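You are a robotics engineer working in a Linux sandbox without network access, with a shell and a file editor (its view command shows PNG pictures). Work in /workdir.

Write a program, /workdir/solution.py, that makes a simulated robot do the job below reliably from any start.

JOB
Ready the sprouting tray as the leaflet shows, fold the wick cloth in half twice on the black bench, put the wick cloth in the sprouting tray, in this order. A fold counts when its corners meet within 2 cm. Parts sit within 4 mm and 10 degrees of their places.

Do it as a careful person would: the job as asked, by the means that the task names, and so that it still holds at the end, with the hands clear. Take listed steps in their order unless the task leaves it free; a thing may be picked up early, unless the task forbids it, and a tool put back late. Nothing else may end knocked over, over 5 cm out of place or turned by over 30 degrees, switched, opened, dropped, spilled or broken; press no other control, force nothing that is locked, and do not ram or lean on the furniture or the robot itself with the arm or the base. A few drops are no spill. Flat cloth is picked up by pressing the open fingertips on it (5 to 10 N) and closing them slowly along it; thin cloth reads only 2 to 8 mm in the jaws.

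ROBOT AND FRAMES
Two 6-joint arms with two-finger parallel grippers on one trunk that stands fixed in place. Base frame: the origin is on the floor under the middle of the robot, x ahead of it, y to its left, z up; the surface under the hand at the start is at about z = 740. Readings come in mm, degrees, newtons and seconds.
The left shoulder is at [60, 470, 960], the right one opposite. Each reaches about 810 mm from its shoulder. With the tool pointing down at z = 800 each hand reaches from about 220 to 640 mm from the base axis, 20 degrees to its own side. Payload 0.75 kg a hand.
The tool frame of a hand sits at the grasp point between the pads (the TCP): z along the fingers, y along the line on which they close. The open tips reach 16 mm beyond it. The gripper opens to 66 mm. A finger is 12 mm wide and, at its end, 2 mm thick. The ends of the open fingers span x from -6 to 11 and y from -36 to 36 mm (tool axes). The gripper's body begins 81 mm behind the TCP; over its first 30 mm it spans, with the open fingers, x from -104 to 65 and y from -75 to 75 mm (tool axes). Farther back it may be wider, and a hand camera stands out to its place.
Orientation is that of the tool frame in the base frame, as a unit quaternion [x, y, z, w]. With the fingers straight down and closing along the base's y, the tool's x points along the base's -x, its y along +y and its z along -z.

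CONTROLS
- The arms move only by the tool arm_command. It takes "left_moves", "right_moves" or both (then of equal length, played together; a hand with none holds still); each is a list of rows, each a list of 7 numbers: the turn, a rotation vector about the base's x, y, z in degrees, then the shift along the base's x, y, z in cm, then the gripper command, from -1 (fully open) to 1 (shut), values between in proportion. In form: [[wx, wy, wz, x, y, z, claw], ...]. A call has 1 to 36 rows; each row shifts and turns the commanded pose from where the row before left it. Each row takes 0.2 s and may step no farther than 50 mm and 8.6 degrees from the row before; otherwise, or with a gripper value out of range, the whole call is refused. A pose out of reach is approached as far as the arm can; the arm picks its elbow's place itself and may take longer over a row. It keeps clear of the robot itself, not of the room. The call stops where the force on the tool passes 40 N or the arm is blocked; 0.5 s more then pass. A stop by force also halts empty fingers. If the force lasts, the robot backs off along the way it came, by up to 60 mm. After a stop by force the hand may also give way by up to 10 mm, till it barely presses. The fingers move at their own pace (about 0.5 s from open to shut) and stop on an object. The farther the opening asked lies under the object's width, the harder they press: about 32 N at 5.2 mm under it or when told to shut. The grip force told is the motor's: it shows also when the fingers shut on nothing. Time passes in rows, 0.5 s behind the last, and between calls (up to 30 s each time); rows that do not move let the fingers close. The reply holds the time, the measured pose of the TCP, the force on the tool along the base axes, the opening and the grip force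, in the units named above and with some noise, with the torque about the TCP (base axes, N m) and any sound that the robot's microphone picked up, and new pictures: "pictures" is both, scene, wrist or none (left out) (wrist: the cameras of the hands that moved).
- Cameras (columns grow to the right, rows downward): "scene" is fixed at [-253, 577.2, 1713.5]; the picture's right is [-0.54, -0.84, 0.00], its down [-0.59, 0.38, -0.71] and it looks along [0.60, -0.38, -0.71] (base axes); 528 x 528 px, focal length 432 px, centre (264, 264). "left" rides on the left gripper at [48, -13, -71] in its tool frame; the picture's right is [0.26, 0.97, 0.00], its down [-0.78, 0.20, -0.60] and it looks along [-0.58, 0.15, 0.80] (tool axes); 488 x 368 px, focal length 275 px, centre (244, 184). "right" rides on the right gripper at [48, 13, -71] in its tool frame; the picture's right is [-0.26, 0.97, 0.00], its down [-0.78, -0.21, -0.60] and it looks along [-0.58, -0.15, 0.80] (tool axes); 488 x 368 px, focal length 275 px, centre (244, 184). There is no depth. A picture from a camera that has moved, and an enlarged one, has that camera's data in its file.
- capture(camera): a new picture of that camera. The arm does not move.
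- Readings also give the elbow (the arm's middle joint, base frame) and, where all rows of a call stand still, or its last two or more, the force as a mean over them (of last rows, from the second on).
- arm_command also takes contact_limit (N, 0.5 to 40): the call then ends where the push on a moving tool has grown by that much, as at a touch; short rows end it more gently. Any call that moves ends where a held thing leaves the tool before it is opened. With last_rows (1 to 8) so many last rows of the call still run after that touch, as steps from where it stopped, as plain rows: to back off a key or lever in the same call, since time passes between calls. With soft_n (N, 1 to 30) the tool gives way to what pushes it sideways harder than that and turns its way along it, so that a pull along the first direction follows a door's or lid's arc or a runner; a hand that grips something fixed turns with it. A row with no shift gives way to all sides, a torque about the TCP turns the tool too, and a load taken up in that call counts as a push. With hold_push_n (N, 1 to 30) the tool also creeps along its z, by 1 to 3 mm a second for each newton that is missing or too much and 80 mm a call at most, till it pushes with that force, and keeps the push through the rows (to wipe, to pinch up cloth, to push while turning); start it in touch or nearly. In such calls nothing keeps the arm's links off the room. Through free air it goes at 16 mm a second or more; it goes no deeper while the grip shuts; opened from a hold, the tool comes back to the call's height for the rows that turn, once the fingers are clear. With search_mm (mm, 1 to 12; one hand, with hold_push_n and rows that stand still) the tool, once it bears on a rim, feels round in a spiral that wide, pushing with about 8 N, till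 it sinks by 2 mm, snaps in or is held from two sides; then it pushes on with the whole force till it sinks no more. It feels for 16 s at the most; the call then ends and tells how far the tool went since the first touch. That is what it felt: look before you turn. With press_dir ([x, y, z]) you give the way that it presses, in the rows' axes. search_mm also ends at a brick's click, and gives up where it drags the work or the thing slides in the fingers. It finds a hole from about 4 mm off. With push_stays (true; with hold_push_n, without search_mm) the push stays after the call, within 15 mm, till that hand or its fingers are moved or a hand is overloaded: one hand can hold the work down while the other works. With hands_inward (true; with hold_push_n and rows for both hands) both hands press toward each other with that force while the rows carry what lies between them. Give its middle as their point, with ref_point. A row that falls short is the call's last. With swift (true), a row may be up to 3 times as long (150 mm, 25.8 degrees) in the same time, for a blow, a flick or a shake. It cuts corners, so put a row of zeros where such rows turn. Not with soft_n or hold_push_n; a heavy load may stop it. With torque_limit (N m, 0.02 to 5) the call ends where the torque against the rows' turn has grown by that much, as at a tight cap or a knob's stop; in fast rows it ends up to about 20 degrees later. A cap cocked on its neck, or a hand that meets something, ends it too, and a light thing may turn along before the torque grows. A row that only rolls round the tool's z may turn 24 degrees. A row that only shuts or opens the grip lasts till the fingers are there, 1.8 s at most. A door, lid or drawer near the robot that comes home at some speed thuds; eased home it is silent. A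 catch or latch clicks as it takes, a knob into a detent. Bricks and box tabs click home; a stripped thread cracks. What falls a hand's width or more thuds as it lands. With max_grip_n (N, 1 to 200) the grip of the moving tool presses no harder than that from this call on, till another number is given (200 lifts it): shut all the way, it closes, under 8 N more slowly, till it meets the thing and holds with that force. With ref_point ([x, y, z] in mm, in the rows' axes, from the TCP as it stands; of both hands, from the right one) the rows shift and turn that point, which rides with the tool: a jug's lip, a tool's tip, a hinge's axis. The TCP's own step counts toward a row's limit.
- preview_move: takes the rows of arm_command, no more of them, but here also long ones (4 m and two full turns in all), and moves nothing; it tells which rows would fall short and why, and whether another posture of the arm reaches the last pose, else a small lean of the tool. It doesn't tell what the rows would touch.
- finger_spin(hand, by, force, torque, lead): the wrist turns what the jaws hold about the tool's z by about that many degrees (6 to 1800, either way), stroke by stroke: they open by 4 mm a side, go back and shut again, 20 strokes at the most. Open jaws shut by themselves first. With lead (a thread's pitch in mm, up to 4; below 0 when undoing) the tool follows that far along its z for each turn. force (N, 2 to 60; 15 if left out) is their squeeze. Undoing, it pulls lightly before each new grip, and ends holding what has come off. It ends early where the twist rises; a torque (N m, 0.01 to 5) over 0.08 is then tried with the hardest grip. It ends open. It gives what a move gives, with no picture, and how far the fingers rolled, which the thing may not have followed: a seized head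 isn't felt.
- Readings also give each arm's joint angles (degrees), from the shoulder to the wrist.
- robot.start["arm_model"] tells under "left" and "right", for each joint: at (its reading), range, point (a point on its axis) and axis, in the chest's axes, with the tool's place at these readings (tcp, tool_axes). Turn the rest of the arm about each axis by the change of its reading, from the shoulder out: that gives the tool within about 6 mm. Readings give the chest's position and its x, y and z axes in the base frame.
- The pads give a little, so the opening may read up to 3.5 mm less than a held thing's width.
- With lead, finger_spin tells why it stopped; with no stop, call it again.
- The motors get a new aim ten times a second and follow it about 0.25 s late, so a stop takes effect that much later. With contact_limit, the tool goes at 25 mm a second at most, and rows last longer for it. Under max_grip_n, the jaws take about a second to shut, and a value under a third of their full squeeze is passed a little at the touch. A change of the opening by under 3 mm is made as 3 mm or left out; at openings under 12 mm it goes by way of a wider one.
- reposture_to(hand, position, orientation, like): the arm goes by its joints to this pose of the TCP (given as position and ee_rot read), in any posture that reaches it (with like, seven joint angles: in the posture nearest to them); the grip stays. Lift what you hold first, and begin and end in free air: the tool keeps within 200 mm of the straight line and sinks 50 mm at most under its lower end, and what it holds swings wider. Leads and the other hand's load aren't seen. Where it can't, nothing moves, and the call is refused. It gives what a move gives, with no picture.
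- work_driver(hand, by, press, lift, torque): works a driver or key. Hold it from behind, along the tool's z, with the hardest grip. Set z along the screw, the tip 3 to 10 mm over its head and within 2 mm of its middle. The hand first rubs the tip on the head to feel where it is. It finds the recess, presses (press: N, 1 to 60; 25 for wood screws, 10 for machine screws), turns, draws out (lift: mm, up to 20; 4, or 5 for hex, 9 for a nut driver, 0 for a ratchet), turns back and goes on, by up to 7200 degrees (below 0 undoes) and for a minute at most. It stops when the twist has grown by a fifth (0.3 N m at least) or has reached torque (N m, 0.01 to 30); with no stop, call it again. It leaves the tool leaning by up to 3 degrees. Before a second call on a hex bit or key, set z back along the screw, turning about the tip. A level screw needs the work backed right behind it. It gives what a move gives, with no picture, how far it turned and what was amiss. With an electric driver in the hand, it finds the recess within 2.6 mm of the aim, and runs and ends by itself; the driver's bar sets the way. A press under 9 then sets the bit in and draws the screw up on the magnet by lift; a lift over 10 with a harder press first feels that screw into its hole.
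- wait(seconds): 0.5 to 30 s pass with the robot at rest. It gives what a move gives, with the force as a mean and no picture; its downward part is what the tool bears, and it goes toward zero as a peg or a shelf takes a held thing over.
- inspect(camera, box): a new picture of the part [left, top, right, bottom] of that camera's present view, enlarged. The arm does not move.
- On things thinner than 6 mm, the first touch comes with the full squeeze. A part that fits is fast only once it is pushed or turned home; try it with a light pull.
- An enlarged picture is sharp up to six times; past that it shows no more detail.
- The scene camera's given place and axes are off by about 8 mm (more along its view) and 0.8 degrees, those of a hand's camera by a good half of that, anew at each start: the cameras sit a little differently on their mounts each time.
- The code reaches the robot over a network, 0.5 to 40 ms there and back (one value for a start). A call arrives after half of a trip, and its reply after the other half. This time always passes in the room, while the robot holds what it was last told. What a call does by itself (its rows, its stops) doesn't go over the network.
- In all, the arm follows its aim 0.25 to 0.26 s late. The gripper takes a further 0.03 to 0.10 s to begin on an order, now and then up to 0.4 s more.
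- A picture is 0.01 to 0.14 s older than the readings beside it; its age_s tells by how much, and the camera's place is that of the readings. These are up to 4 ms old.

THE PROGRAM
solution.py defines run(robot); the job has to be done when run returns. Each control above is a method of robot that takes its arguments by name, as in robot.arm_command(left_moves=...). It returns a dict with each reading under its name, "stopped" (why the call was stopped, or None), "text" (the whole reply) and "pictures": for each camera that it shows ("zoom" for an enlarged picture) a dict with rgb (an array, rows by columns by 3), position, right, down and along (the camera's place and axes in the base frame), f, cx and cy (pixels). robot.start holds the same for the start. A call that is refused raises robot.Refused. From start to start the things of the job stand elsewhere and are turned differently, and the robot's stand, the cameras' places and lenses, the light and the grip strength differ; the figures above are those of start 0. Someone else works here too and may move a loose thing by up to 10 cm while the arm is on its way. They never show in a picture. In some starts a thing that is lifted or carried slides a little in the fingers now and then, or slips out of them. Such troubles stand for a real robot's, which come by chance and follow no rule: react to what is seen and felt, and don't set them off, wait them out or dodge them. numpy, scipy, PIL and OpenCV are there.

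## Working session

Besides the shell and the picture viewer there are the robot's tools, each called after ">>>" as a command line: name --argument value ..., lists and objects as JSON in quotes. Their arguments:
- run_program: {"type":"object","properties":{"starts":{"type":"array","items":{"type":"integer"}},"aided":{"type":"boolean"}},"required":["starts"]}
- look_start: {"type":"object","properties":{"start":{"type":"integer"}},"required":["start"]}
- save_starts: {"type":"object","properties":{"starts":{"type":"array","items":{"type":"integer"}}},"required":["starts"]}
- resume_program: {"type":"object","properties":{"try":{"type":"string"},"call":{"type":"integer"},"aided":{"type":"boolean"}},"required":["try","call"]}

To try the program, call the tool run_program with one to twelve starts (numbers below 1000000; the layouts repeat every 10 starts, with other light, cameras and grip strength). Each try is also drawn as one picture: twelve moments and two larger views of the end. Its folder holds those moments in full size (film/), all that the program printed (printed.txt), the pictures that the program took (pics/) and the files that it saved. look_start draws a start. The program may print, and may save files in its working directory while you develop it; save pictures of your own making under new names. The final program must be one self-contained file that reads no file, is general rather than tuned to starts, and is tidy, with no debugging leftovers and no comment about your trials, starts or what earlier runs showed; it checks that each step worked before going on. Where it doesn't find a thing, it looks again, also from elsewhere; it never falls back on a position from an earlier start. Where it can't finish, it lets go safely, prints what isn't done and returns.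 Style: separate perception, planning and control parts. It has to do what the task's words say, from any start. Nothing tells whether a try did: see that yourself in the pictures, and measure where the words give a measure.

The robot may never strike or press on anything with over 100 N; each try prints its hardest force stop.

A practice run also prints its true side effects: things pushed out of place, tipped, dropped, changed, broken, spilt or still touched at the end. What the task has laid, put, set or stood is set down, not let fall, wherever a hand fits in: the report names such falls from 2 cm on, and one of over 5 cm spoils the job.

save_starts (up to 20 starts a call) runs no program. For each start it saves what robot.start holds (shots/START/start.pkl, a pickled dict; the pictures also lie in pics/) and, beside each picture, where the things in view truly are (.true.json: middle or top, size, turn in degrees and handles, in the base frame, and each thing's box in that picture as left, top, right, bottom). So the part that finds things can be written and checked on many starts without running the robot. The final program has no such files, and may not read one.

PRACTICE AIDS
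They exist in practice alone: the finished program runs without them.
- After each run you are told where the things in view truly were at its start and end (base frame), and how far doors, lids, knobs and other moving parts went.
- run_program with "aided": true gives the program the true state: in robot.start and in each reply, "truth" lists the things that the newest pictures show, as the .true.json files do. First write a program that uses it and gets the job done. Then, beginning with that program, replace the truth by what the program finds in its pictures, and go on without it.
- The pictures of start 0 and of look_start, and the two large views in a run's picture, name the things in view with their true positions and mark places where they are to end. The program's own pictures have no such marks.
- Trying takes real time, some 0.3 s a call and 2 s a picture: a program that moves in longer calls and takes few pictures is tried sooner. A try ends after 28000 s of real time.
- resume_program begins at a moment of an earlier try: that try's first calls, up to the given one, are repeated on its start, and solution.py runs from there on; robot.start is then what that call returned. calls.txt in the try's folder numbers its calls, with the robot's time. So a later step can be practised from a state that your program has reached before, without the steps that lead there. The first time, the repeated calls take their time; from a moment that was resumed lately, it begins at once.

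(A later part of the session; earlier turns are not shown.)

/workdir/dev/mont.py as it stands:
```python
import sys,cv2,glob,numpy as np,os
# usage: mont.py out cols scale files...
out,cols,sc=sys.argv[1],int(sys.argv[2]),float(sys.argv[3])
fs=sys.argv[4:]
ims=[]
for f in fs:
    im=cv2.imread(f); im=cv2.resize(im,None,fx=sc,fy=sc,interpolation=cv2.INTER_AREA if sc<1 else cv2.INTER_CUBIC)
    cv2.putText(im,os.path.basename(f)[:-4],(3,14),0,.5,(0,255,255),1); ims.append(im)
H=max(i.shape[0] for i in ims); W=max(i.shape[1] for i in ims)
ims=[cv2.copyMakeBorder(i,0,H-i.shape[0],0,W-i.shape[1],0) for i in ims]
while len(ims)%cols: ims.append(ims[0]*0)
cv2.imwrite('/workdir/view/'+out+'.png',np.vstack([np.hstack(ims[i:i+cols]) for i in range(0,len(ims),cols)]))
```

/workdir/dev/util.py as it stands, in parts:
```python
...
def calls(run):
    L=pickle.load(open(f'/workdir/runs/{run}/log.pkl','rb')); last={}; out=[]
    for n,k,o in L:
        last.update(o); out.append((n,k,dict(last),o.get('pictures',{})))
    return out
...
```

```bash
cd /workdir; cat dev/nt.sh; grep -n "== park" -A200 runs/096_start0/notes.txt | cut -c1-260
```

```text
#!/bin/bash
# nt.sh [from-pattern]: notes of the newest run
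cd /workdir; date; r=${R:-$(ls runs | tail -1)}; echo "--- $r"; sed -n "/${1:-.}/,\$p" runs/$r/notes.txt | grep -v "== [a-c,e-z]" | cut -c1-${W:-150} | sed 's/array//g; s/np.float64//g' | grep -v "rack \|locate"; cat runs/$r/printed.txt; ls runs/$r/pics | grep png | sed 's/.png//' | tail -${P:-60} | tr '\n' ' '
105:[154 211s] == park
106-[156 215s] new green 58768.00
107-[158 218s]   locate socket block [-4.3 -5.4  0.6  0.2  0.6 -0.4] 54 0.83
108-[160 220s]   locate socket block [ 2.3 -0.6  0.3 -0.   0.2 -0.1] 49 0.79
109-[165 225s] rack gripped 47.90 [-0.3 -0.1 -1.2 -0.5 -0.1 -0.1]
110-[166 227s] rack [ 3.8  1.2 -2.4  1.  -0.9 -0.5] [ 0.2 -0.6 -9.3] 47.90
111-[167 233s] rack [-2.  -7.2 11.  -2.2  0.2  0.3] [ 6.7 -2.4 -8. ] 47.90
112-[168 235s] rack [ 0.2  1.4  2.   0.1 -0.2 -0.4] [-5.5  1.6  0.6] 47.90
113-[169 236s] rack [-1.8  2.5 -1.6  0.2  0.5  0.2] [-11.4   5.5   6.6] 47.90
114-[172 240s]   locate socket block [ 0.  -1.1 -1.1 -0.   0.2  0.1] 52 0.81
115-[172 240s] aligned [14.5 -8.  -0.6] [-2.  -6.   0.9] [ 0.6 -0.5]
116-[173 240s] == done park 
117-[173 240s] == first
118-[175 244s] bench edge 270.50
119-[178 248s] cloth [485.6 -52.8 741.5] -4.43 0.89
120-[178 248s]   corner [345.8 110.5 741.5] [340.7 115.8 741.5]
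121-[178 248s]   corner [648.9  87.  741.5] [644.1  90.3 741.5]
122-[178 248s]   hem [491.9  97.5 741.5]
123-[178 248s]   corner [ 302.4 -181.1  741.5] [ 303.5 -180.8  741.5]
124-[178 248s]   corner [ 603.9 -220.4  741.5] [ 606.5 -209.7  741.5]
125-[178 248s]   hem [ 454.5 -201.1  741.5]
126-[181 251s] in place 1.00
127-[184 256s] down [0.2 1.2 0.5] [ 0.6 -0.3  1.2]
128-[186 260s] pinched (array([-2.8,  1.2, -2. ]), 1.8) (array([-0.8, -3. , -2.4]), 1.8)
129-[187 266s] moved [ 1.5 -4.9  2.2  0.9 -0.3 -1.3] [-1.7  8.  -7.3  0.1  0.4  1.6]
130-[188 266s]    TRUE [[549,273,764],[669,-4,752],[677,-7,764],[566,272,778]] top 906 open 0.14 spread 308
131-[189 270s] moved [ 0.  -4.8  6.9  0.4 -1.  -1.1] [-5.   7.3 -4.   0.5  0.4  1.3]
132-[190 270s]    TRUE [[519,267,741],[639,-11,741],[639,-15,741],[516,261,742]] top 781 open 0.50 spread 306
133-[194 278s] pressed [-2.6  0.7 -3.1 -0.3  0.2  0. ] [-2.1  1.3 10.7]
134-[195 284s] swung [531.6 -79.1 748.8] [305.    3.2 742.3] [298.1  -3.6 744.5] [-2.8  8.5 10.2]
135-[196 284s]    TRUE [[246,72,738],[548,51,741],[552,49,741],[250,68,740]] top 763 open 0.50 spread 307
136-[199 286s]    TRUE [[245,71,738],[547,50,741],[551,49,741],[250,67,740]] top 755 open 0.51 spread 307
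137-[199 286s] == done first 
138-[199 286s] == second
139-[201 294s] folded [390.6  -1.6 741.5] -5.32 1.00
140-[201 294s]   far end -2.25
141-[201 294s] by length 24.77
142-[203 300s]   touch (np.float64(0.06370775513516946), np.float64(25.0)) (np.float64(-0.4535774273651896), np.float64(17.4))
143-[204 300s]   touch (np.float64(0.05795893456172507), np.float64(18.8)) (np.float64(-0.5019775086445861), np.float64(12.8))
144-[206 302s]   overhang left [248.6  74.5 741.5] 269.00 [287.   69.2 741.5] 20.40
145-[207 302s]   overhang right [244.7 -79.  741.5] 254.50 [272.5 -72.5 741.5] 9.81
146-[211 312s] pressed [-0.1  2.7 -3.5  0.3  0.3 -0.1] [0.9 1.8 7.7]
147-[212 313s] slid [ 1.  -3.5 -3.1 -0.5  0.1 -0.6] [0.9 1.2 2.3]
148-[216 318s]    TRUE [[242,65,738],[545,52,741],[549,51,741],[247,61,740]] top 756 open 0.52 spread 307
149-[216 318s] folded [383.8  -9.4 741.5] -3.64 1.00
150-[216 318s]   far end -2.89
151-[216 318s] by length 34.69
152-[219 324s] pressed [-2.5 -1.5 -4.1  0.   0.5 -0.2] [-0.9 -1.   9.1]
153-[220 325s] slid [-4.2 -2.7 -3.4 -0.7  0.7 -0. ] [-4.9 -7.8  1.3]
154-[221 326s] slid [-1.2  1.  -3.9 -0.7  0.9  0.2] [ -6.4 -10.   10.5]
155-[225 332s]    TRUE [[249,60,740],[545,52,741],[549,51,741],[253,55,741]] top 756 open 0.51 spread 300
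156-[225 332s] folded [388.3 -11.3 741.5] -2.00 1.00
157-[225 332s]   far end -3.25
158-[225 332s] by length 32.85
159-[227 338s]   touch (np.float64(0.08008890110579614), np.float64(19.6)) (np.float64(-0.6084600594909944), np.float64(22.8))
160-[228 339s]   touch (np.float64(0.1031160760704779), np.float64(9.6)) (np.float64(-0.42462073162778324), np.float64(13.6))
161-[230 340s]   overhang left [251.8  62.7 741.5] 268.50 [286.5  59.7 741.5] 16.66
162-[231 340s]   overhang right [251.3 -90.2 741.5] 254.50 [272.5 -85.  741.5] 3.18
163-[235 350s] pressed [-1.6  1.1 -3.8  0.1  0.3 -0.2] [2.1 1.9 9.4]
164-[236 351s] slid [ 3.2 -2.8 -3.5 -0.1  0.1 -0.8] [7.9 9.7 2.2]
165-[237 352s] slid [-3.5 -1.6 -2.8 -0.7  0.1 -0.5] [-2.6 -7.8  1.3]
166-[241 358s]    TRUE [[238,55,736],[541,54,741],[545,53,741],[243,51,738]] top 756 open 0.51 spread 307
167-[241 358s] folded [383.3 -10.5 741.5] -2.00 1.00
168-[241 358s]   far end -1.75
169-[241 358s] by length 36.31
170-[244 363s] pressed [-2.8 -1.1 -3.7 -0.1  0.6 -0.6] [0.5 0.9 6.9]
171-[245 364s] slid [-8.5  1.5 -4.  -0.5  1.   0.3] [-6.7 -8.5 10.2]
172-[246 366s] slid [ 2.5  0.  -3.6 -0.2  0.8 -0. ] [-1.5  1.3  7.5]
173-[250 371s]    TRUE [[250,56,740],[546,52,741],[550,52,741],[254,52,741]] top 756 open 0.52 spread 300
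174-[250 371s] folded [388.3 -14.1 741.5] -2.00 1.00
175-[250 371s]   far end -2.11
176-[250 371s] by length 31.71
177-[252 377s]   touch (np.float64(-0.014744322376827768), np.float64(17.9)) (np.float64(-0.5026667113227177), np.float64(26.7))
178-[253 378s]   touch (np.float64(-0.031004277375132006), np.float64(7.6)) (np.float64(-0.6397316617882325), np.float64(15.0))
179-[255 380s]   overhang left [253.4  59.2 741.5] 268.50 [286.5  56.3 741.5] 15.09
180-[256 380s]   overhang right [254.7 -93.5 741.5] 254.50 [272.5 -88.8 741.5] -0.18
181-[260 389s] pressed [ 1.4  1.8 -3.4  0.2 -0.2 -0.3] [1.2 1.  7.7]
182-[261 390s] slid [ 3.2 -3.6 -3.2 -0.1  0.4 -0.4] [5.8 7.4 3. ]
183-[262 391s] slid [-0.3 -2.2 -3.3 -0.3  0.4 -0.7] [-2.2 -7.   5.6]
184-[266 397s]    TRUE [[238,52,736],[541,51,741],[545,50,741],[243,48,738]] top 756 open 0.51 spread 307
185-[266 397s] folded [386.1 -13.9 741.5] -2.00 1.00
186-[266 397s]   far end -4.62
187-[266 397s] by length 36.38
188-[269 403s] pressed [-2.7 -2.2 -3.8 -0.6  0.4 -0.4] [-4.1 -9.2 10. ]
189-[270 404s] slid [-7.5  0.5 -3.8 -0.6  0.7  0.2] [-5.2 -7.8  9.3]
190-[271 405s] slid [-1.6  1.5 -3.8 -0.5  0.5  0.4] [-7.1 -9.2 10.1]
191-[275 410s]    TRUE [[247,59,739],[544,50,741],[547,49,741],[251,55,741]] top 756 open 0.51 spread 300
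192-[275 410s] folded [385.5 -14.1 741.5] -3.00 1.00
193-[275 410s]   far end -3.29
194-[275 410s] by length 34.30
195-[278 416s] pressed [-1.6 -1.1 -4.   0.2  0.3 -0.3] [-0.4  0.5  8.8]
196-[279 417s] slid [-8.1 -0.8 -3.9 -0.5  0.8 -0.3] [-7.4 -9.3 10.3]
197-[280 418s] slid [-0.4  1.9 -3.8 -0.4  1.  -0.1] [ -7.1 -10.6   9.2]
```

View /workdir/runs/096_start0/film.png

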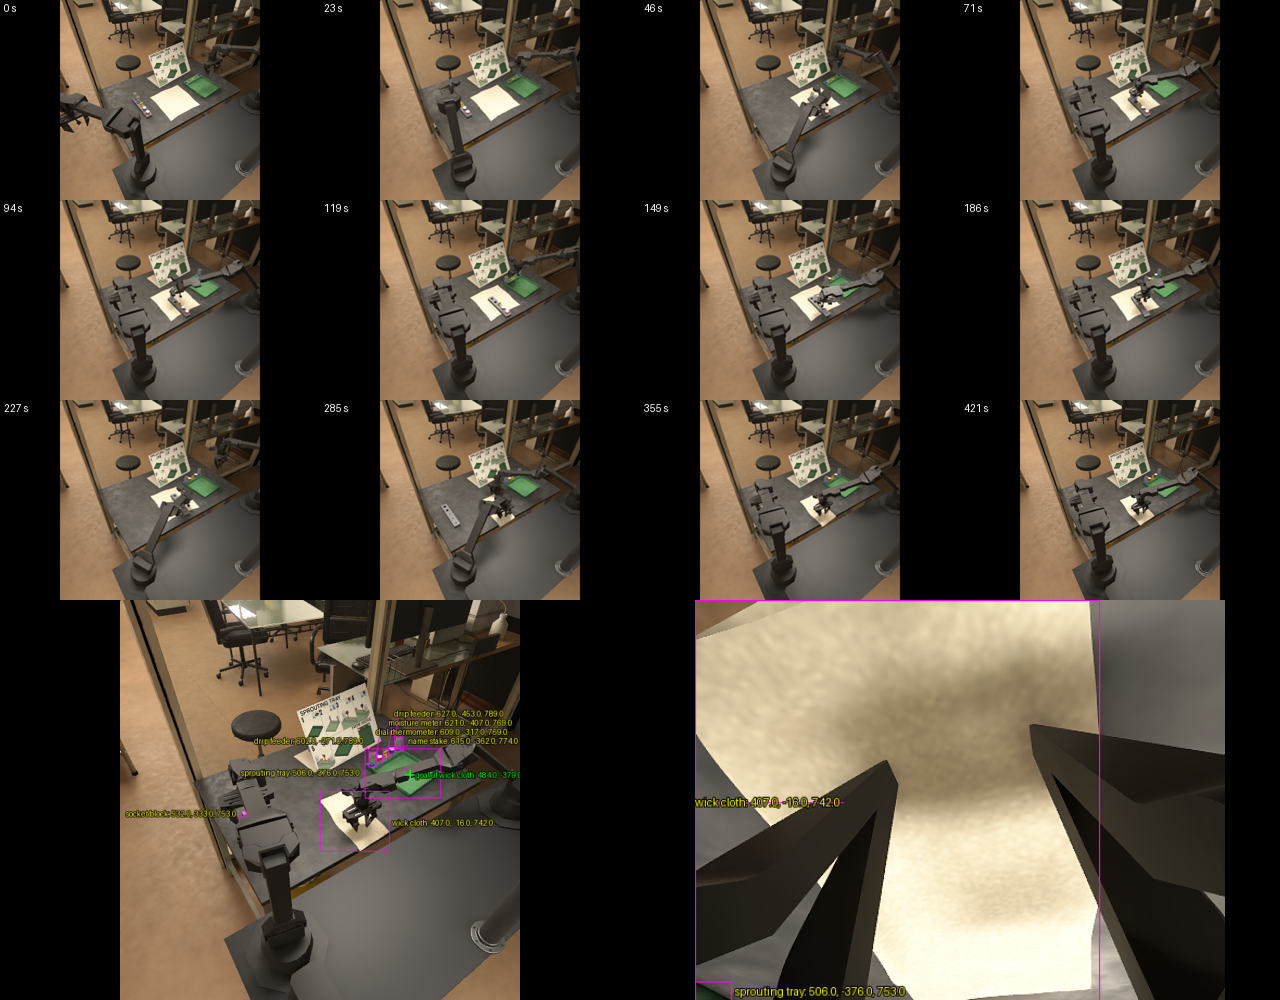

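```bash
cd /workdir; ls runs/096_start0/pics | grep png | tail -42 | tr '\n' ' '; cat src/40_cloth.py; sed -n 1,104p runs/096_start0/notes.txt | cut -c1-170
```

```text
131_right.png 133_zoom.png 140_zoom.png 142_right.png 145_zoom.png 155_zoom.png 156_zoom.png 158_right.png 160_right.png 163_zoom.png 167_zoom.png 170_right.png 172_zoom.png 183_zoom.png 184_zoom.png 186_scene.png 188_left.png 190_left.png 204_left.png 205_zoom.png 207_left.png 209_left.png 210_right.png 212_left.png 213_right.png 221_zoom.png 224_zoom.png 230_zoom.png 234_zoom.png 236_right.png 242_left.png 243_right.png 253_right.png 262_right.png 268_left.png 269_right.png 280_right.png 289_right.png 295_left.png 296_right.png 307_right.png 316_right.png # ============================================================================
# Perception: the cloth and the bench's edge
# ============================================================================

CLOTH_Z = BENCH_Z + 1.5
OPEN, HALVED, QUARTERED = (304.0, 304.0), (300.0, 146.0), (146.0, 146.0)


@dataclass
class Cloth:
    """The cloth's outline: a rectangle about the origin of a level frame."""
    pose: np.ndarray
    size: tuple

    @property
    def middle(self):
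        return self.pose[:3, 3]

    def corner(self, along, across):
        """The frame of a corner, given by two signs; its x axis points into the cloth."""
        place = [along * self.size[0] / 2, across * self.size[1] / 2, 0.0]
        return self.pose @ level_frame(place, azimuth_of([-along, -across]))

    def outline(self):
        """Points on the outline, and the direction into the cloth at each."""
        points, inward = [], []
        for axis in (0, 1):
            out, along = np.eye(3)[axis], np.eye(3)[1 - axis]
            count = int(self.size[1 - axis] / 18)
            steps = np.linspace(-1, 1, count)[:, None] * (self.size[1 - axis] / 2 - 12) * along
            for sign in (1, -1):
                points.append(steps + sign * out * self.size[axis] / 2)
                inward.append(np.tile(-sign * out, (count, 1)))
        return np.vstack(points), np.vstack(inward)


def match_outline(pictures, outline, pose, span, turn, gap):
    """Shift and turn an outline till it is bright inside and dark outside, a gap from it.

    Returns its pose, and for each of its points in how many pictures it was in view and was so.
    """
    points, inward = outline
    step = gap * 0.7
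    shifts = grid(span * heading(0), span * heading(90), step)
    count = int(np.ceil(np.radians(turn) * np.abs(points).max() / step))
    lights = [cv2.GaussianBlur(colour_features(picture.rgb)[..., 2], (0, 0), 1.0) for picture in pictures]
    trials = []
    for yaw in np.linspace(-turn, turn, 2 * count + 1):
        trial = pose @ level_frame([0, 0, 0], yaw)
        inner, outer = (carry(trial, points + sign * gap * inward) + shifts[:, None] for sign in (1, -1))
        score = seen = matched = 0
        for picture, light in zip(pictures, lights):
            a, b = picture.project(inner), picture.project(outer)
            shown = picture.shows(a) & picture.shows(b)
            contrast = picture.lookup(light, a) - picture.lookup(light, b) - 0.09
            score = score + (np.clip(contrast, -0.09, 0.12) * shown).sum(1)
            seen, matched = seen + shown, matched + (shown & (contrast > 0))
        best = score.argmax()
        trials.append((score[best], shifted(trial, shifts[best]), seen[best], matched[best]))
    return max(trials, key=lambda trial: trial[0])[1:]


def sight_cloth(pictures, cloth, span, turn):
    """The cloth near where it is believed to be, and the share of its outline that lies as it should."""
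    outline = cloth.outline()
    pose, _, _ = match_outline(pictures, outline, cloth.pose, span, turn, 13.0)
    pose, _, _ = match_outline(pictures, outline, pose, 14.0, 5.0, 4.0)
    _, seen, matched = match_outline(pictures, outline, pose, 0.0, 0.0, 12.0)
    sides = sum(matched[outline[1] @ heading(azimuth) > 0.9].sum() >= 2 for azimuth in (0, 90, 180, 270))
    return Cloth(pose, cloth.size), float(matched.sum() / seen.sum()) if sides >= 3 else 0.0


def outline_share(pictures, cloth):
    """The share of the cloth's outline that the pictures show where it is believed to be."""
    _, seen, matched = match_outline(list(pictures), cloth.outline(), cloth.pose, 0.0, 0.0, 12.0)
    return float(matched.sum() / max(seen.sum(), 1))


def trace_hem(picture, start, along, inward, reach):
    """The line of the cloth's edge over 32 mm from a point near it: a point on it and its direction, or None."""
    steps, offsets = np.arange(4.0, 37.0, 2.0), np.arange(-reach, reach, 0.25)
    pixels = picture.project(start + steps[:, None, None] * along + offsets[:, None] * inward)
    light = picture.sample(pixels).mean(-1)
    slopes = gaussian_filter1d(light, 3.0, axis=1, order=1) * picture.shows(pixels)
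    best = slopes.argmax(1)
    clear = (slopes.max(1) > 0.008 * light.max(1)) & (best > 0) & (best < len(offsets) - 1)
    if clear.sum() < 6:
        return None
    slope, offset = theilslopes(offsets[best][clear], steps[clear], method="joint")[:2]
    if np.sum(clear & (np.abs(offsets[best] - offset - slope * steps) < 1.5)) < 6:
        return None
    return start + offset * inward, along + slope * inward


def sight_corner(picture, corner, span):
    """Where a corner of the cloth is, given its believed frame; None if it is not seen."""
    legs, steps = np.array([heading(45), heading(-45)]), np.arange(4.0, 44.0, 2.0)
    outline = ((legs[:, None] * steps[:, None]).reshape(-1, 3), np.repeat(legs[::-1], len(steps), 0))
    pose, _, _ = match_outline([picture], outline, corner, span, 14.0, 2.5)
    legs = legs @ pose[:3, :3].T
    hems = [trace_hem(picture, pose[:3, 3], along, inward, 8.0) for along, inward in (legs, legs[::-1])]
    if hems[0] is None or hems[1] is None:
        return None
    (first, one_way), (second, other_way) = hems
    return first + one_way * np.cross(second - first, other_way)[2] / np.cross(one_way, other_way)[2]


def sight_hem(picture, point, inward, span):
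    """Where the cloth's edge passes the point, else the point itself."""
    along = np.cross(UP, inward)
    hem = trace_hem(picture, point - 20.0 * along, along, inward, span)
    return point if hem is None else hem[0] + 20.0 * hem[1]


def by_far_end(picture, cloth):
    """The cloth, placed along its length by its far end; the near one looks short where it droops."""
    along = cloth.pose[:3, 0]
    ends = carry(cloth.pose, [[cloth.size[0] / 2, across, 0.0] for across in (25.0, 35.0, 45.0)])
    shift = np.median([(sight_hem(picture, end, -along, 22.0) - end) @ along for end in ends])
    note("  far end", shift)
    return Cloth(shifted(cloth.pose, shift * along), cloth.size)


def sight_bench_edge(picture, point, span, length):
    """The x at which the bench's top ends toward the robot, within a span of the point; None if it is not seen."""
    offsets = np.arange(span, -span, -0.5)
    lines = np.linspace(-length / 2, length / 2, 15)[:, None, None] * heading(90) + offsets[:, None] * heading(0)
    pixels = picture.project(np.r_[point[:2], BENCH_Z] + lines)
    shown = cv2.erode(picture.shows(pixels).astype(np.uint8), np.ones((1, 13))) > 0
    slopes = gaussian_filter1d(colour_features(picture.sample(pixels)), 2.0, axis=1, order=1)
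    strength = np.linalg.norm((slopes * shown[..., None]).sum(0), axis=-1) / np.maximum(shown.sum(0), 6)
    peaks = (strength > max(0.012, 0.3 * strength.max())) & (strength > np.roll(strength, -1))
    return float(point[0] + offsets[peaks.argmax()]) if peaks.any() else None


[0 0s] == survey
[2 4s]    TRUE [[325,97,741],[333,-206,741],[637,-203,741],[629,99,741]] top 742 open 1.00 spread 433
[19 25s] calibrated left 6 [ 0.  -0.3  0.4  1.7 -1.3 -0.   0.2 -0.2] 2.18 [559.9 212.9 740. ]
[19 25s] calibrated right 6 [ 0.   0.3 -0.2  1.6  3.6  1.  -0.2  0.1] 1.20 [ 595.  -356.4  740. ]
[20 25s] == done survey {'left': array([ 0. , -0.3,  0.4,  1.7, -1.3, -0. ,  0.2, -0.2]), 'right': array([ 0. ,  0.3, -0.2,  1.6,  3.6,  1. , -0.2,  0.1])}
[20 25s] == fetch
[22 32s]   locate socket block [ 0.7  0.3 -1.8 -0.2 -0.6 -0. ] 164 0.96
[24 33s]   locate socket block [ 0.5  0.3  0.3  0.3  0.3 -0.1] 126 0.78
[27 38s] rack gripped 47.90 [ 1.5  0.4 -1.6  0.3 -0.3 -0.4]
[28 40s] rack [ 0.3  0.7 -2.9  0.7  0.2 -0.2] [  0.5  -1.2 -10.4] 47.90
[29 44s] rack [ 7.8  0.1  7.1  0.2 -2.2 -0.3] [-8.8 15.8 -1.9] 47.90
[30 46s] rack [ 2.2 -0.   2.5 -0.2 -0.4  0.2] [ 0.9 -0.4  0. ] 47.60
[31 47s] rack [ 2.3 -0.5  5.4 -0.6 -0.1  0.2] [-4.3 11.4 11.5] 47.90
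[34 51s]    TRUE [[324,97,741],[333,-206,741],[637,-203,741],[628,99,741]] top 742 open 1.00 spread 434
[34 51s]   locate socket block [-2.2  0.3 -0.6 -0.7 -0.  -0.4] 178 0.92
[38 58s] == done fetch 
[38 58s] == feeder1
[40 62s]   locate socket block [ 1.2  1.2 -0.6  0.6 -0.6 -0. ] 71 0.87
[42 64s]   locate socket block [-1.2  0.2  0.9 -0.2  0.5 -0. ] 141 0.89
[43 67s] drip feeder at [-1.4 -0.2 -1.4  0.3  0.  -0.4]
[44 68s] drip feeder gripped 30.40 [-0.   0.2 -1.5  0.2  0.1  0.1]
[46 71s]    TRUE [[324,97,741],[333,-206,741],[637,-203,741],[628,100,741]] top 742 open 1.00 spread 434
[46 71s]   held (array([ 0.5, -0.1,  1.6, -0.6, -1. , -0.1]), 75, 0.91)
[48 75s]   held (array([-0.2,  0. ,  0.5,  0.1, -0.3, -0. ]), 76, 0.94)
[48 75s]   locate sprouting tray [ 0.6  0.6 -0.4 -0.1  0.1 -0. ] 131 0.85
[50 77s]   held (array([-0. , -0.1, -0.1, -0.1,  0.1,  0. ]), 72, 0.89)
[50 77s]   locate sprouting tray [-0.1 -0.1  0.3  0.4 -0.  -0.1] 102 0.80
[52 78s] hover [-0.9 -0.4 -0.3 -0.3  0.2  0.2]
[53 80s]   down [ 0.   0.3 12.   0.   0.2 -0.2] [1.5 0.  4.2]
[54 81s]   down [ 0.3  0.7  2.6  0.1 -0.  -0.2] [-1.9 -0.5  7.4]
[55 83s]   down [ 4.8  0.6  2.   0.2 -1.  -0.3] [-2.9  1.  12.8]
[59 86s]   locate sprouting tray [ 3.   0.4  0.4 -0.2  0.7  0.9] 188 0.91
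[59 86s] seated (array([-0. , -0. ,  1.2,  0. , -0.5, -0.1]), 76, 0.93)
[60 86s] == done feeder1 
[60 86s] == feeder2
[62 92s]   locate socket block [ 0.1 -0.6 -0.6 -0.   0.2  0.3] 48 0.98
[64 94s]   locate socket block [-0.2  1.  -0.1  0.4  0.1  0.1] 133 0.97
[65 97s] drip feeder at [-0.9  0.7  1.   0.2 -0.2  0.1]
[66 99s] drip feeder gripped 30.80 [0.6 1.5 1.5 0.3 0.1 0.2]
[68 101s]    TRUE [[324,97,741],[334,-206,741],[637,-202,741],[628,100,741]] top 742 open 1.00 spread 433
[68 101s]   held (array([ 0.5, -0.4,  2.1, -2.5, -1.1, -0.3]), 66, 0.7)
[70 105s]   held (array([-0.2,  0.1,  0.5, -0. , -0.5, -0.1]), 83, 0.88)
[70 105s]   locate sprouting tray [-1.5 -0.2 -0.5 -0.4 -0.5 -0.1] 82 0.98
[72 107s]   held (array([-0.4, -0. ,  0.7,  0. , -0.4, -0. ]), 71, 0.76)
[72 107s]   locate sprouting tray [ 0.6 -0.9  0.3  0.  -0.3  0.2] 102 0.86
[76 112s] hover [ 0.4 -0.6 -0.6 -0.1  0.4 -0.3]
[77 113s]   down [ 0.2  0.1 10.6 -0.4  0.5 -0.2] [0.8 1.5 3.3]
[78 115s]   down [ 2.5  0.3  1.9 -0.5 -0.2  0.1] [1.6 0.1 7.3]
[82 118s]   locate sprouting tray [ 1.2  0.8  0.5  0.2 -0.2 -0.1] 217 0.90
[82 118s] seated (array([-0.5, -0. ,  0.2,  0. ,  0.2, -0. ]), 85, 0.89)
[83 118s] == done feeder2 
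[83 118s] == red
[85 122s]   locate socket block [ 0.1 -4.7 -0.3 -0.9 -0.6 -0.5] 264 0.89
[87 124s]   locate socket block [-0.1  0.7 -0.2  0.1  0.   0.2] 215 0.83
[88 126s] dial thermometer at [ 1.2 -0.2  0.   0.3 -0.2 -0.2]
[89 128s] dial thermometer gripped 28.30 [ 2.1  0.7 -0.2  0.6  0.1 -0.4]
[91 130s]   held (array([2.1, 1.1, 0.4, 0.9, 0.3, 0.3]), 80, 0.94)
[93 134s]   held (array([ 0.3, -0. ,  0.1,  0.1, -0.4, -0. ]), 74, 0.87)
[93 134s]   locate sprouting tray [ 0.8  1.  -1.1  0.   0.4  0.1] 83 1.00
[95 136s]   held (array([ 0.1,  0.2, -0.3,  0. ,  0.1,  0. ]), 83, 0.98)
[95 136s]   locate sprouting tray [-0.4 -0.6 -0.1 -0.1 -0.2 -0.1] 107 0.90
[98 139s] hover [ 0.6  0.7 -0.6  0.  -0.1 -0.1]
[99 140s]   down [ 0.9  1.1 12.2  0.1 -0.2 -0. ] [-1.3  0.9  2.6]
[100 142s]   down [ 1.   1.   0.4  0.5 -0.3 -0.4] [0.9 1.4 2.5]
[104 145s]   locate sprouting tray [-0.4 -0.2  0.4  0.4  0.1 -0.1] 191 0.77
[104 145s] seated (array([ 0.5,  0.1, -1.3, -0.4,  0.3, -0.1]), 70, 1.0)
[105 145s] == done red 
[105 145s] == purple
[107 150s]   locate socket block [ 1.4 -0.  -0.3  0.2 -0.4  0.8] 171 0.94
[109 151s]   locate socket block [ 0.1  0.6 -0.4  0.3 -0.1  0.6] 143 0.92
[112 154s] moisture meter at [ 1.2  0.5 -2.5  0.  -0.1 -0.1]
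[113 156s] moisture meter gripped 26.90 [ 2.6  1.5 -2.8  0.4 -0.2 -0.1]
[115 158s]    TRUE [[339,116,741],[316,-183,741],[619,-211,741],[638,91,741]] top 742 open 1.00 spread 430
[115 158s]   held None
[117 164s]   held None
[117 164s]   locate sprouting tray [ 1.  -0.2  0.  -0.2 -0.2 -0.1] 95 0.90
[119 168s]   held None
[119 168s]   locate sprouting tray [-0.1 -0.6 -0.2 -0.3  0.4 -0.2] 78 0.95
[122 172s] hover [-0.1  0.6 -1.3  0.5 -0.1 -0.1]
[123 174s]   down [ 0.3 -1.1 13.1  0.1 -0.3 -0.1] [-2.3  0.   3.2]
[124 175s]   down [-0.4 -1.2 -0.4 -0.3 -0.4 -0.1] [ 0.1 -0.8  2.5]
[128 179s]   locate sprouting tray [-0.6  1.5  1.7  0.2 -0.1  0.3] 156 0.71
[128 179s] seated (array([ 0.7, -0.3, -1.8,  0.2,  0. ,  1.6]), 68, 0.97)
[129 179s] == done purple 
[129 179s] == stake
[131 183s]   locate socket block [ -2.4 -10.8   0.1  -0.1   0.6 -11. ] 112 0.97
[133 185s]   locate socket block [-0.8 -0.5 -0.1 -0.   0.1  0. ] 113 0.99
[135 186s]   locate socket block [ 0.9  0.5 -0.9  0.  -0.2  0.1] 112 0.97
[136 189s] name stake at [-0.5 -1.1 -0.3 -0.2  0.1 -0.2]
[137 191s] name stake gripped 28.70 [ 1.   1.4 -0.5  0.5 -0.1 -0. ]
[139 193s]    TRUE [[338,117,741],[316,-183,741],[619,-211,741],[640,90,741]] top 742 open 1.00 spread 432
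[139 193s]   held (array([ 3.5,  1.1, -0.6,  0.9, -1.2,  1. ]), 49, 0.88)
[141 197s]   held (array([ 0.3,  0.2, -0.4, -0. , -0.5, -0.1]), 45, 0.8)
[141 197s]   locate sprouting tray [ 0.5 -0.6 -2.7 -0.4 -0.2 -0.3] 256 0.93
[143 199s]   held (array([-2.5, -0.1,  4. , -0.4, -0. , -1.7]), 52, 0.96)
[143 199s]   locate sprouting tray [ 0.1 -0.7 -0.6 -0.   0.1 -0. ] 165 0.80
[145 202s] hover [ 0.3 -0.2  0.3 -0.2 -0.2 -0.4]
[146 204s]   down [ 3.1 -0.  19.2 -0.4 -1.  -0. ] [-1.2  0.4  9.9]
[147 205s]   down [ 2.3  0.2  8.7 -0.6 -1.9  0.5] [ 3.5 -0.1  3.3]
[148 206s]   down [ 2.4  0.1  4.5 -0.9 -2.6  0.9] [ 1.2 -0.6  8.5]
[149 208s]   down [ 5.8  0.5  1.4 -1.  -4.1  1.3] [ 3.4  0.8 13.6]
[153 211s]   locate sprouting tray [ 2.4  0.2  1.3 -0.1 -0.1  0.5] 230 0.71
[153 211s] seated (array([-0.1, -0.1, -0.1, -0. ,  0.1,  1.5]), 31, 0.91)
[154 211s] == done stake 
```

```bash
cd /workdir; python3 dev/mont.py a 2 1.3 runs/096_start0/pics/242_left.png runs/096_start0/pics/243_right.png runs/096_start0/pics/236_right.png runs/096_start0/pics/269_right.png; cat dev/util.py
```

```text
import pickle,time,sys; from lib import *
np.set_printoptions(precision=2, suppress=True, linewidth=200)
def models(st):
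    M={}
    for h in('left','right'):
        M[h]=ArmModel(st,h); M[h].mount,_=find_camera_mount(st['pictures'][h],stated_tool(st,h),st[h+'_width'])
    return M
def mkpic(m,h,data,o):
    q=m.solve(stated_tool(o,h),np.array(o[h+'_joint angles'])[m.JOINTS]); tool=m.true_pose(q)
    p=Picture(data,tool@m.mount); p.tool=tool; p.joints=q; p.hide_fingers(o[h+'_width']); return p
def hand_pics(run):
    L=pickle.load(open(f'/workdir/runs/{run}/log.pkl','rb')); last={}; out=[]
    for n,k,o in L:
        last.update(o)
        for c,p in o.get('pictures',{}).items():
            h=k.get('camera',c)
            if h!='scene': out.append((h,p,dict(last)))
    return L[0][2],out
def draw(p,solids,sc=2,hide=True):
    im=cv2.resize(p.rgb,None,fx=sc,fy=sc,interpolation=cv2.INTER_CUBIC)
    if hide:
        cs,_=cv2.findContours(p.hidden,cv2.RETR_LIST,cv2.CHAIN_APPROX_SIMPLE); cv2.drawContours(im,[(c*sc).astype(np.int32) for c in cs],-1,(255,0,255),1)
    if solids:
        P,D,C=visible_edges(p,solids); uv,n=image_normals(p,P,D); off,f=find_edges(p,uv,n,C,2.)
        for u,o,ff in zip(uv,off,f): cv2.circle(im,tuple(int(x*16) for x in u*sc-.5),20,(0,255,255) if ff and abs(o)<1 else (255,0,0),-1,cv2.LINE_AA,4)
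    return im
def show(ims,cols,name='a'):
    ims=list(ims)
    H=max(i.shape[0] for i in ims); W=max(i.shape[1] for i in ims)
    ims=[cv2.copyMakeBorder(i,0,H-i.shape[0],0,W-i.shape[1],0) for i in ims]
    while len(ims)%cols: ims.append(ims[0]*0)
    cv2.imwrite(f'/workdir/view/{name}.png',np.vstack([np.hstack(ims[i:i+cols]) for i in range(0,len(ims),cols)])[:,:,::-1])
def calls(run):
    L=pickle.load(open(f'/workdir/runs/{run}/log.pkl','rb')); last={}; out=[]
    for n,k,o in L:
        last.update(o); out.append((n,k,dict(last),o.get('pictures',{})))
    return out
def ck_models(run,name='survey'):
    first,base,saved=pickle.load(open(f'/workdir/runs/{run}/ck_{name}.pkl','rb')); M={}
    for h in('left','right'):
        M[h]=ArmModel(first,h); d=saved['body']['hands'][h]['model']; M[h].errors=d['errors']; M[h].mount=d['mount']
    return M,saved
def pic_at(C,M,i):
    n,k,o,ps=C[i]; h=k['camera']; return mkpic(M[h],h,list(ps.values())[0],o)
```

View /workdir/view/a.png

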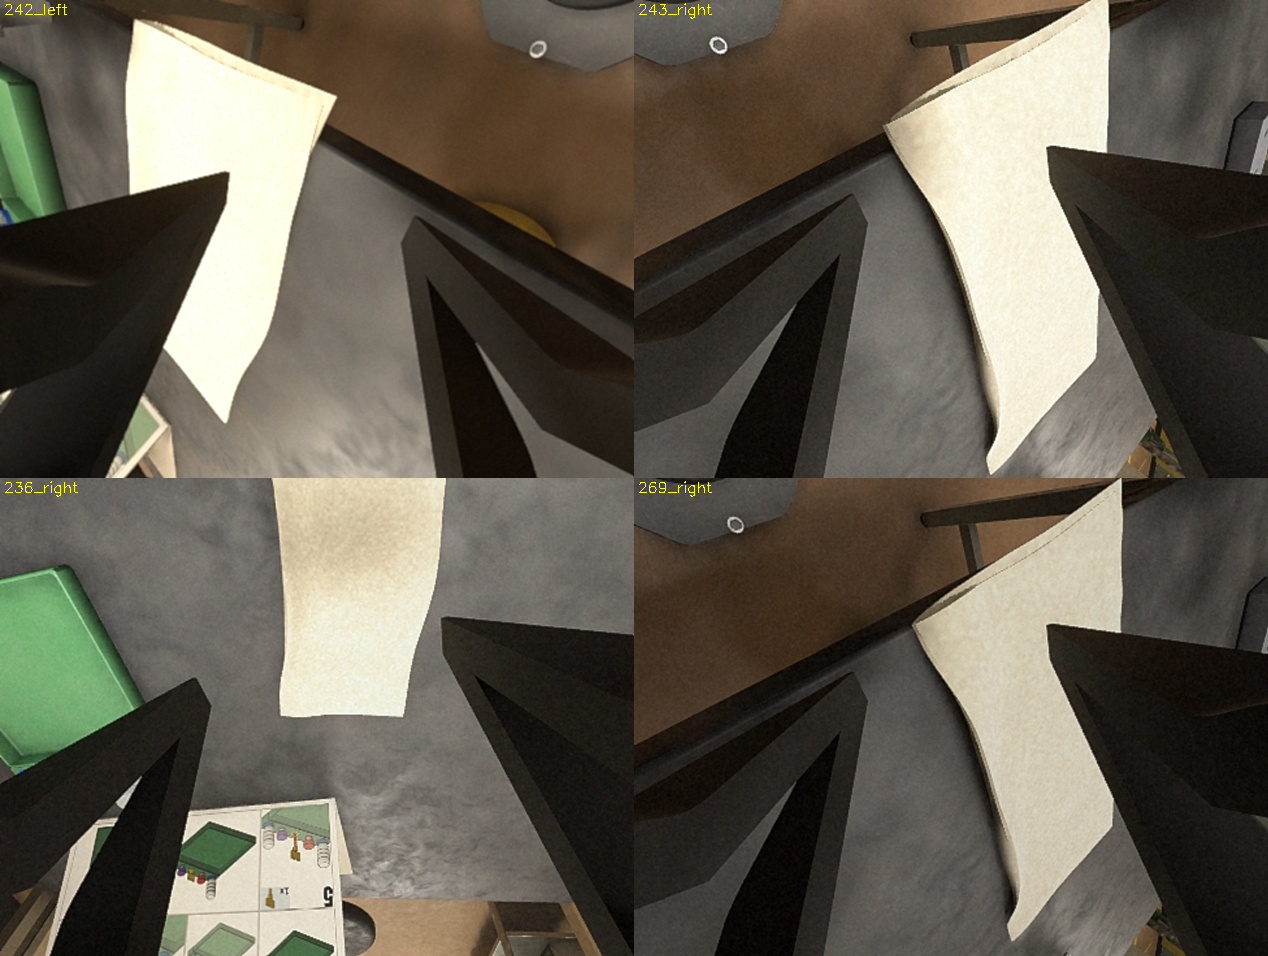

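```bash
cd /workdir; ls runs/096_start0/pics | grep png | sed -n 30,60p | tr '\n' ' '; python3 dev/mont.py a 3 0.85 runs/096_start0/pics/{131_right,133_zoom,140_zoom,142_right,145_zoom,158_right}.png; cd dev; cat > t1.py <<'E'
from util import *
C=calls('096_start0')
for i in range(106,118):
    n,k,o,ps=C[i]; print(i,n,o['time_s'],np.array(o['right_position']),np.array(o['right_ft_force']),np.array(o['right_wrist_torque']),o['right_width'],list(ps))
    if ps:
        for t in o['truth']: print('     ',t['name'],t.get('middle'),t.get('turn',t.get('turned')))
E
python3 t1.py
```

```text
080_zoom.png 085_zoom.png 088_right.png 090_zoom.png 102_zoom.png 103_zoom.png 105_right.png 107_zoom.png 112_zoom.png 115_right.png 117_zoom.png 127_zoom.png 128_zoom.png 131_right.png 133_zoom.png 140_zoom.png 142_right.png 145_zoom.png 155_zoom.png 156_zoom.png 158_right.png 160_right.png 163_zoom.png 167_zoom.png 170_right.png 172_zoom.png 183_zoom.png 184_zoom.png 186_scene.png 188_left.png 190_left.png 106 arm_command 149.5 [319.1  -2.5 873.9] [-4.5 -9.4  1.1] [-0.09  0.07  0.06] 48.3 []
107 capture 149.5 [319.1  -2.5 873.9] [-4.5 -9.4  1.1] [-0.09  0.07  0.06] 48.3 ['right']
      sprouting tray None None
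      drip feeder None None
      dial thermometer None None
      name stake None None
      moisture meter None None
      drip feeder None None
      wick cloth None None
      black bench None None
      sprouting tray None None
      socket block None None
108 arm_command 150.9 [339.9 -15.6 812.2] [ 2.8 10.3 -1.3] [-0.05  0.    0.04] 48.3 []
109 inspect 150.9 [339.9 -15.6 812.2] [ 2.8 10.3 -1.3] [-0.05  0.    0.04] 48.3 ['zoom']
      sprouting tray None None
      drip feeder None None
      dial thermometer None None
      name stake None None
      moisture meter None None
      drip feeder None None
      wick cloth None None
      black bench None None
      sprouting tray None None
      socket block None None
110 arm_command 152.9 [343.5 -22.  796.1] [0.6 2.7 3.1] [-0.14  0.1   0.  ] 48.3 []
111 arm_command 153.6 [345.3 -25.1 787.7] [ -5.6 -10.1   2.5] [0.13 0.03 0.01] 48.3 []
112 arm_command 154.3 [347.1 -22.2 787.8] [-4.9 -8.7  2.9] [-0.09  0.   -0.08] 48.3 []
113 arm_command 156.2 [348.6 -21.2 787.5] [-3.7 -7.6  2.3] [ 0.05  0.02 -0.04] 26.9 []
114 arm_command 158.4 [347.6 -22.9 817.1] [-0.5 -0.6 -5.1] [ 0.14 -0.07 -0.06] 26.9 []
115 inspect 158.4 [347.6 -22.9 817.1] [-0.5 -0.6 -5.1] [ 0.14 -0.07 -0.06] 26.9 ['zoom']
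      sprouting tray None None
      drip feeder None None
      dial thermometer None None
      name stake None None
      moisture meter None None
      drip feeder None None
      wick cloth None None
      black bench None None
      sprouting tray None None
      socket block None None
116 arm_command 164.2 [ 610.2 -393.1  883.9] [-11.2  -1.8   0.7] [ 0.03 -0.11 -0.04] 26.6 []
117 capture 164.2 [ 610.2 -393.1  883.9] [-11.2  -1.8   0.7] [ 0.03 -0.11 -0.04] 26.6 ['right']
      sprouting tray None None
      drip feeder None None
      dial thermometer None None
      name stake None None
      moisture meter None None
      drip feeder None None
      wick cloth None None
      black bench None None
      sprouting tray None None
      leaflet None None
      socket block None None
```

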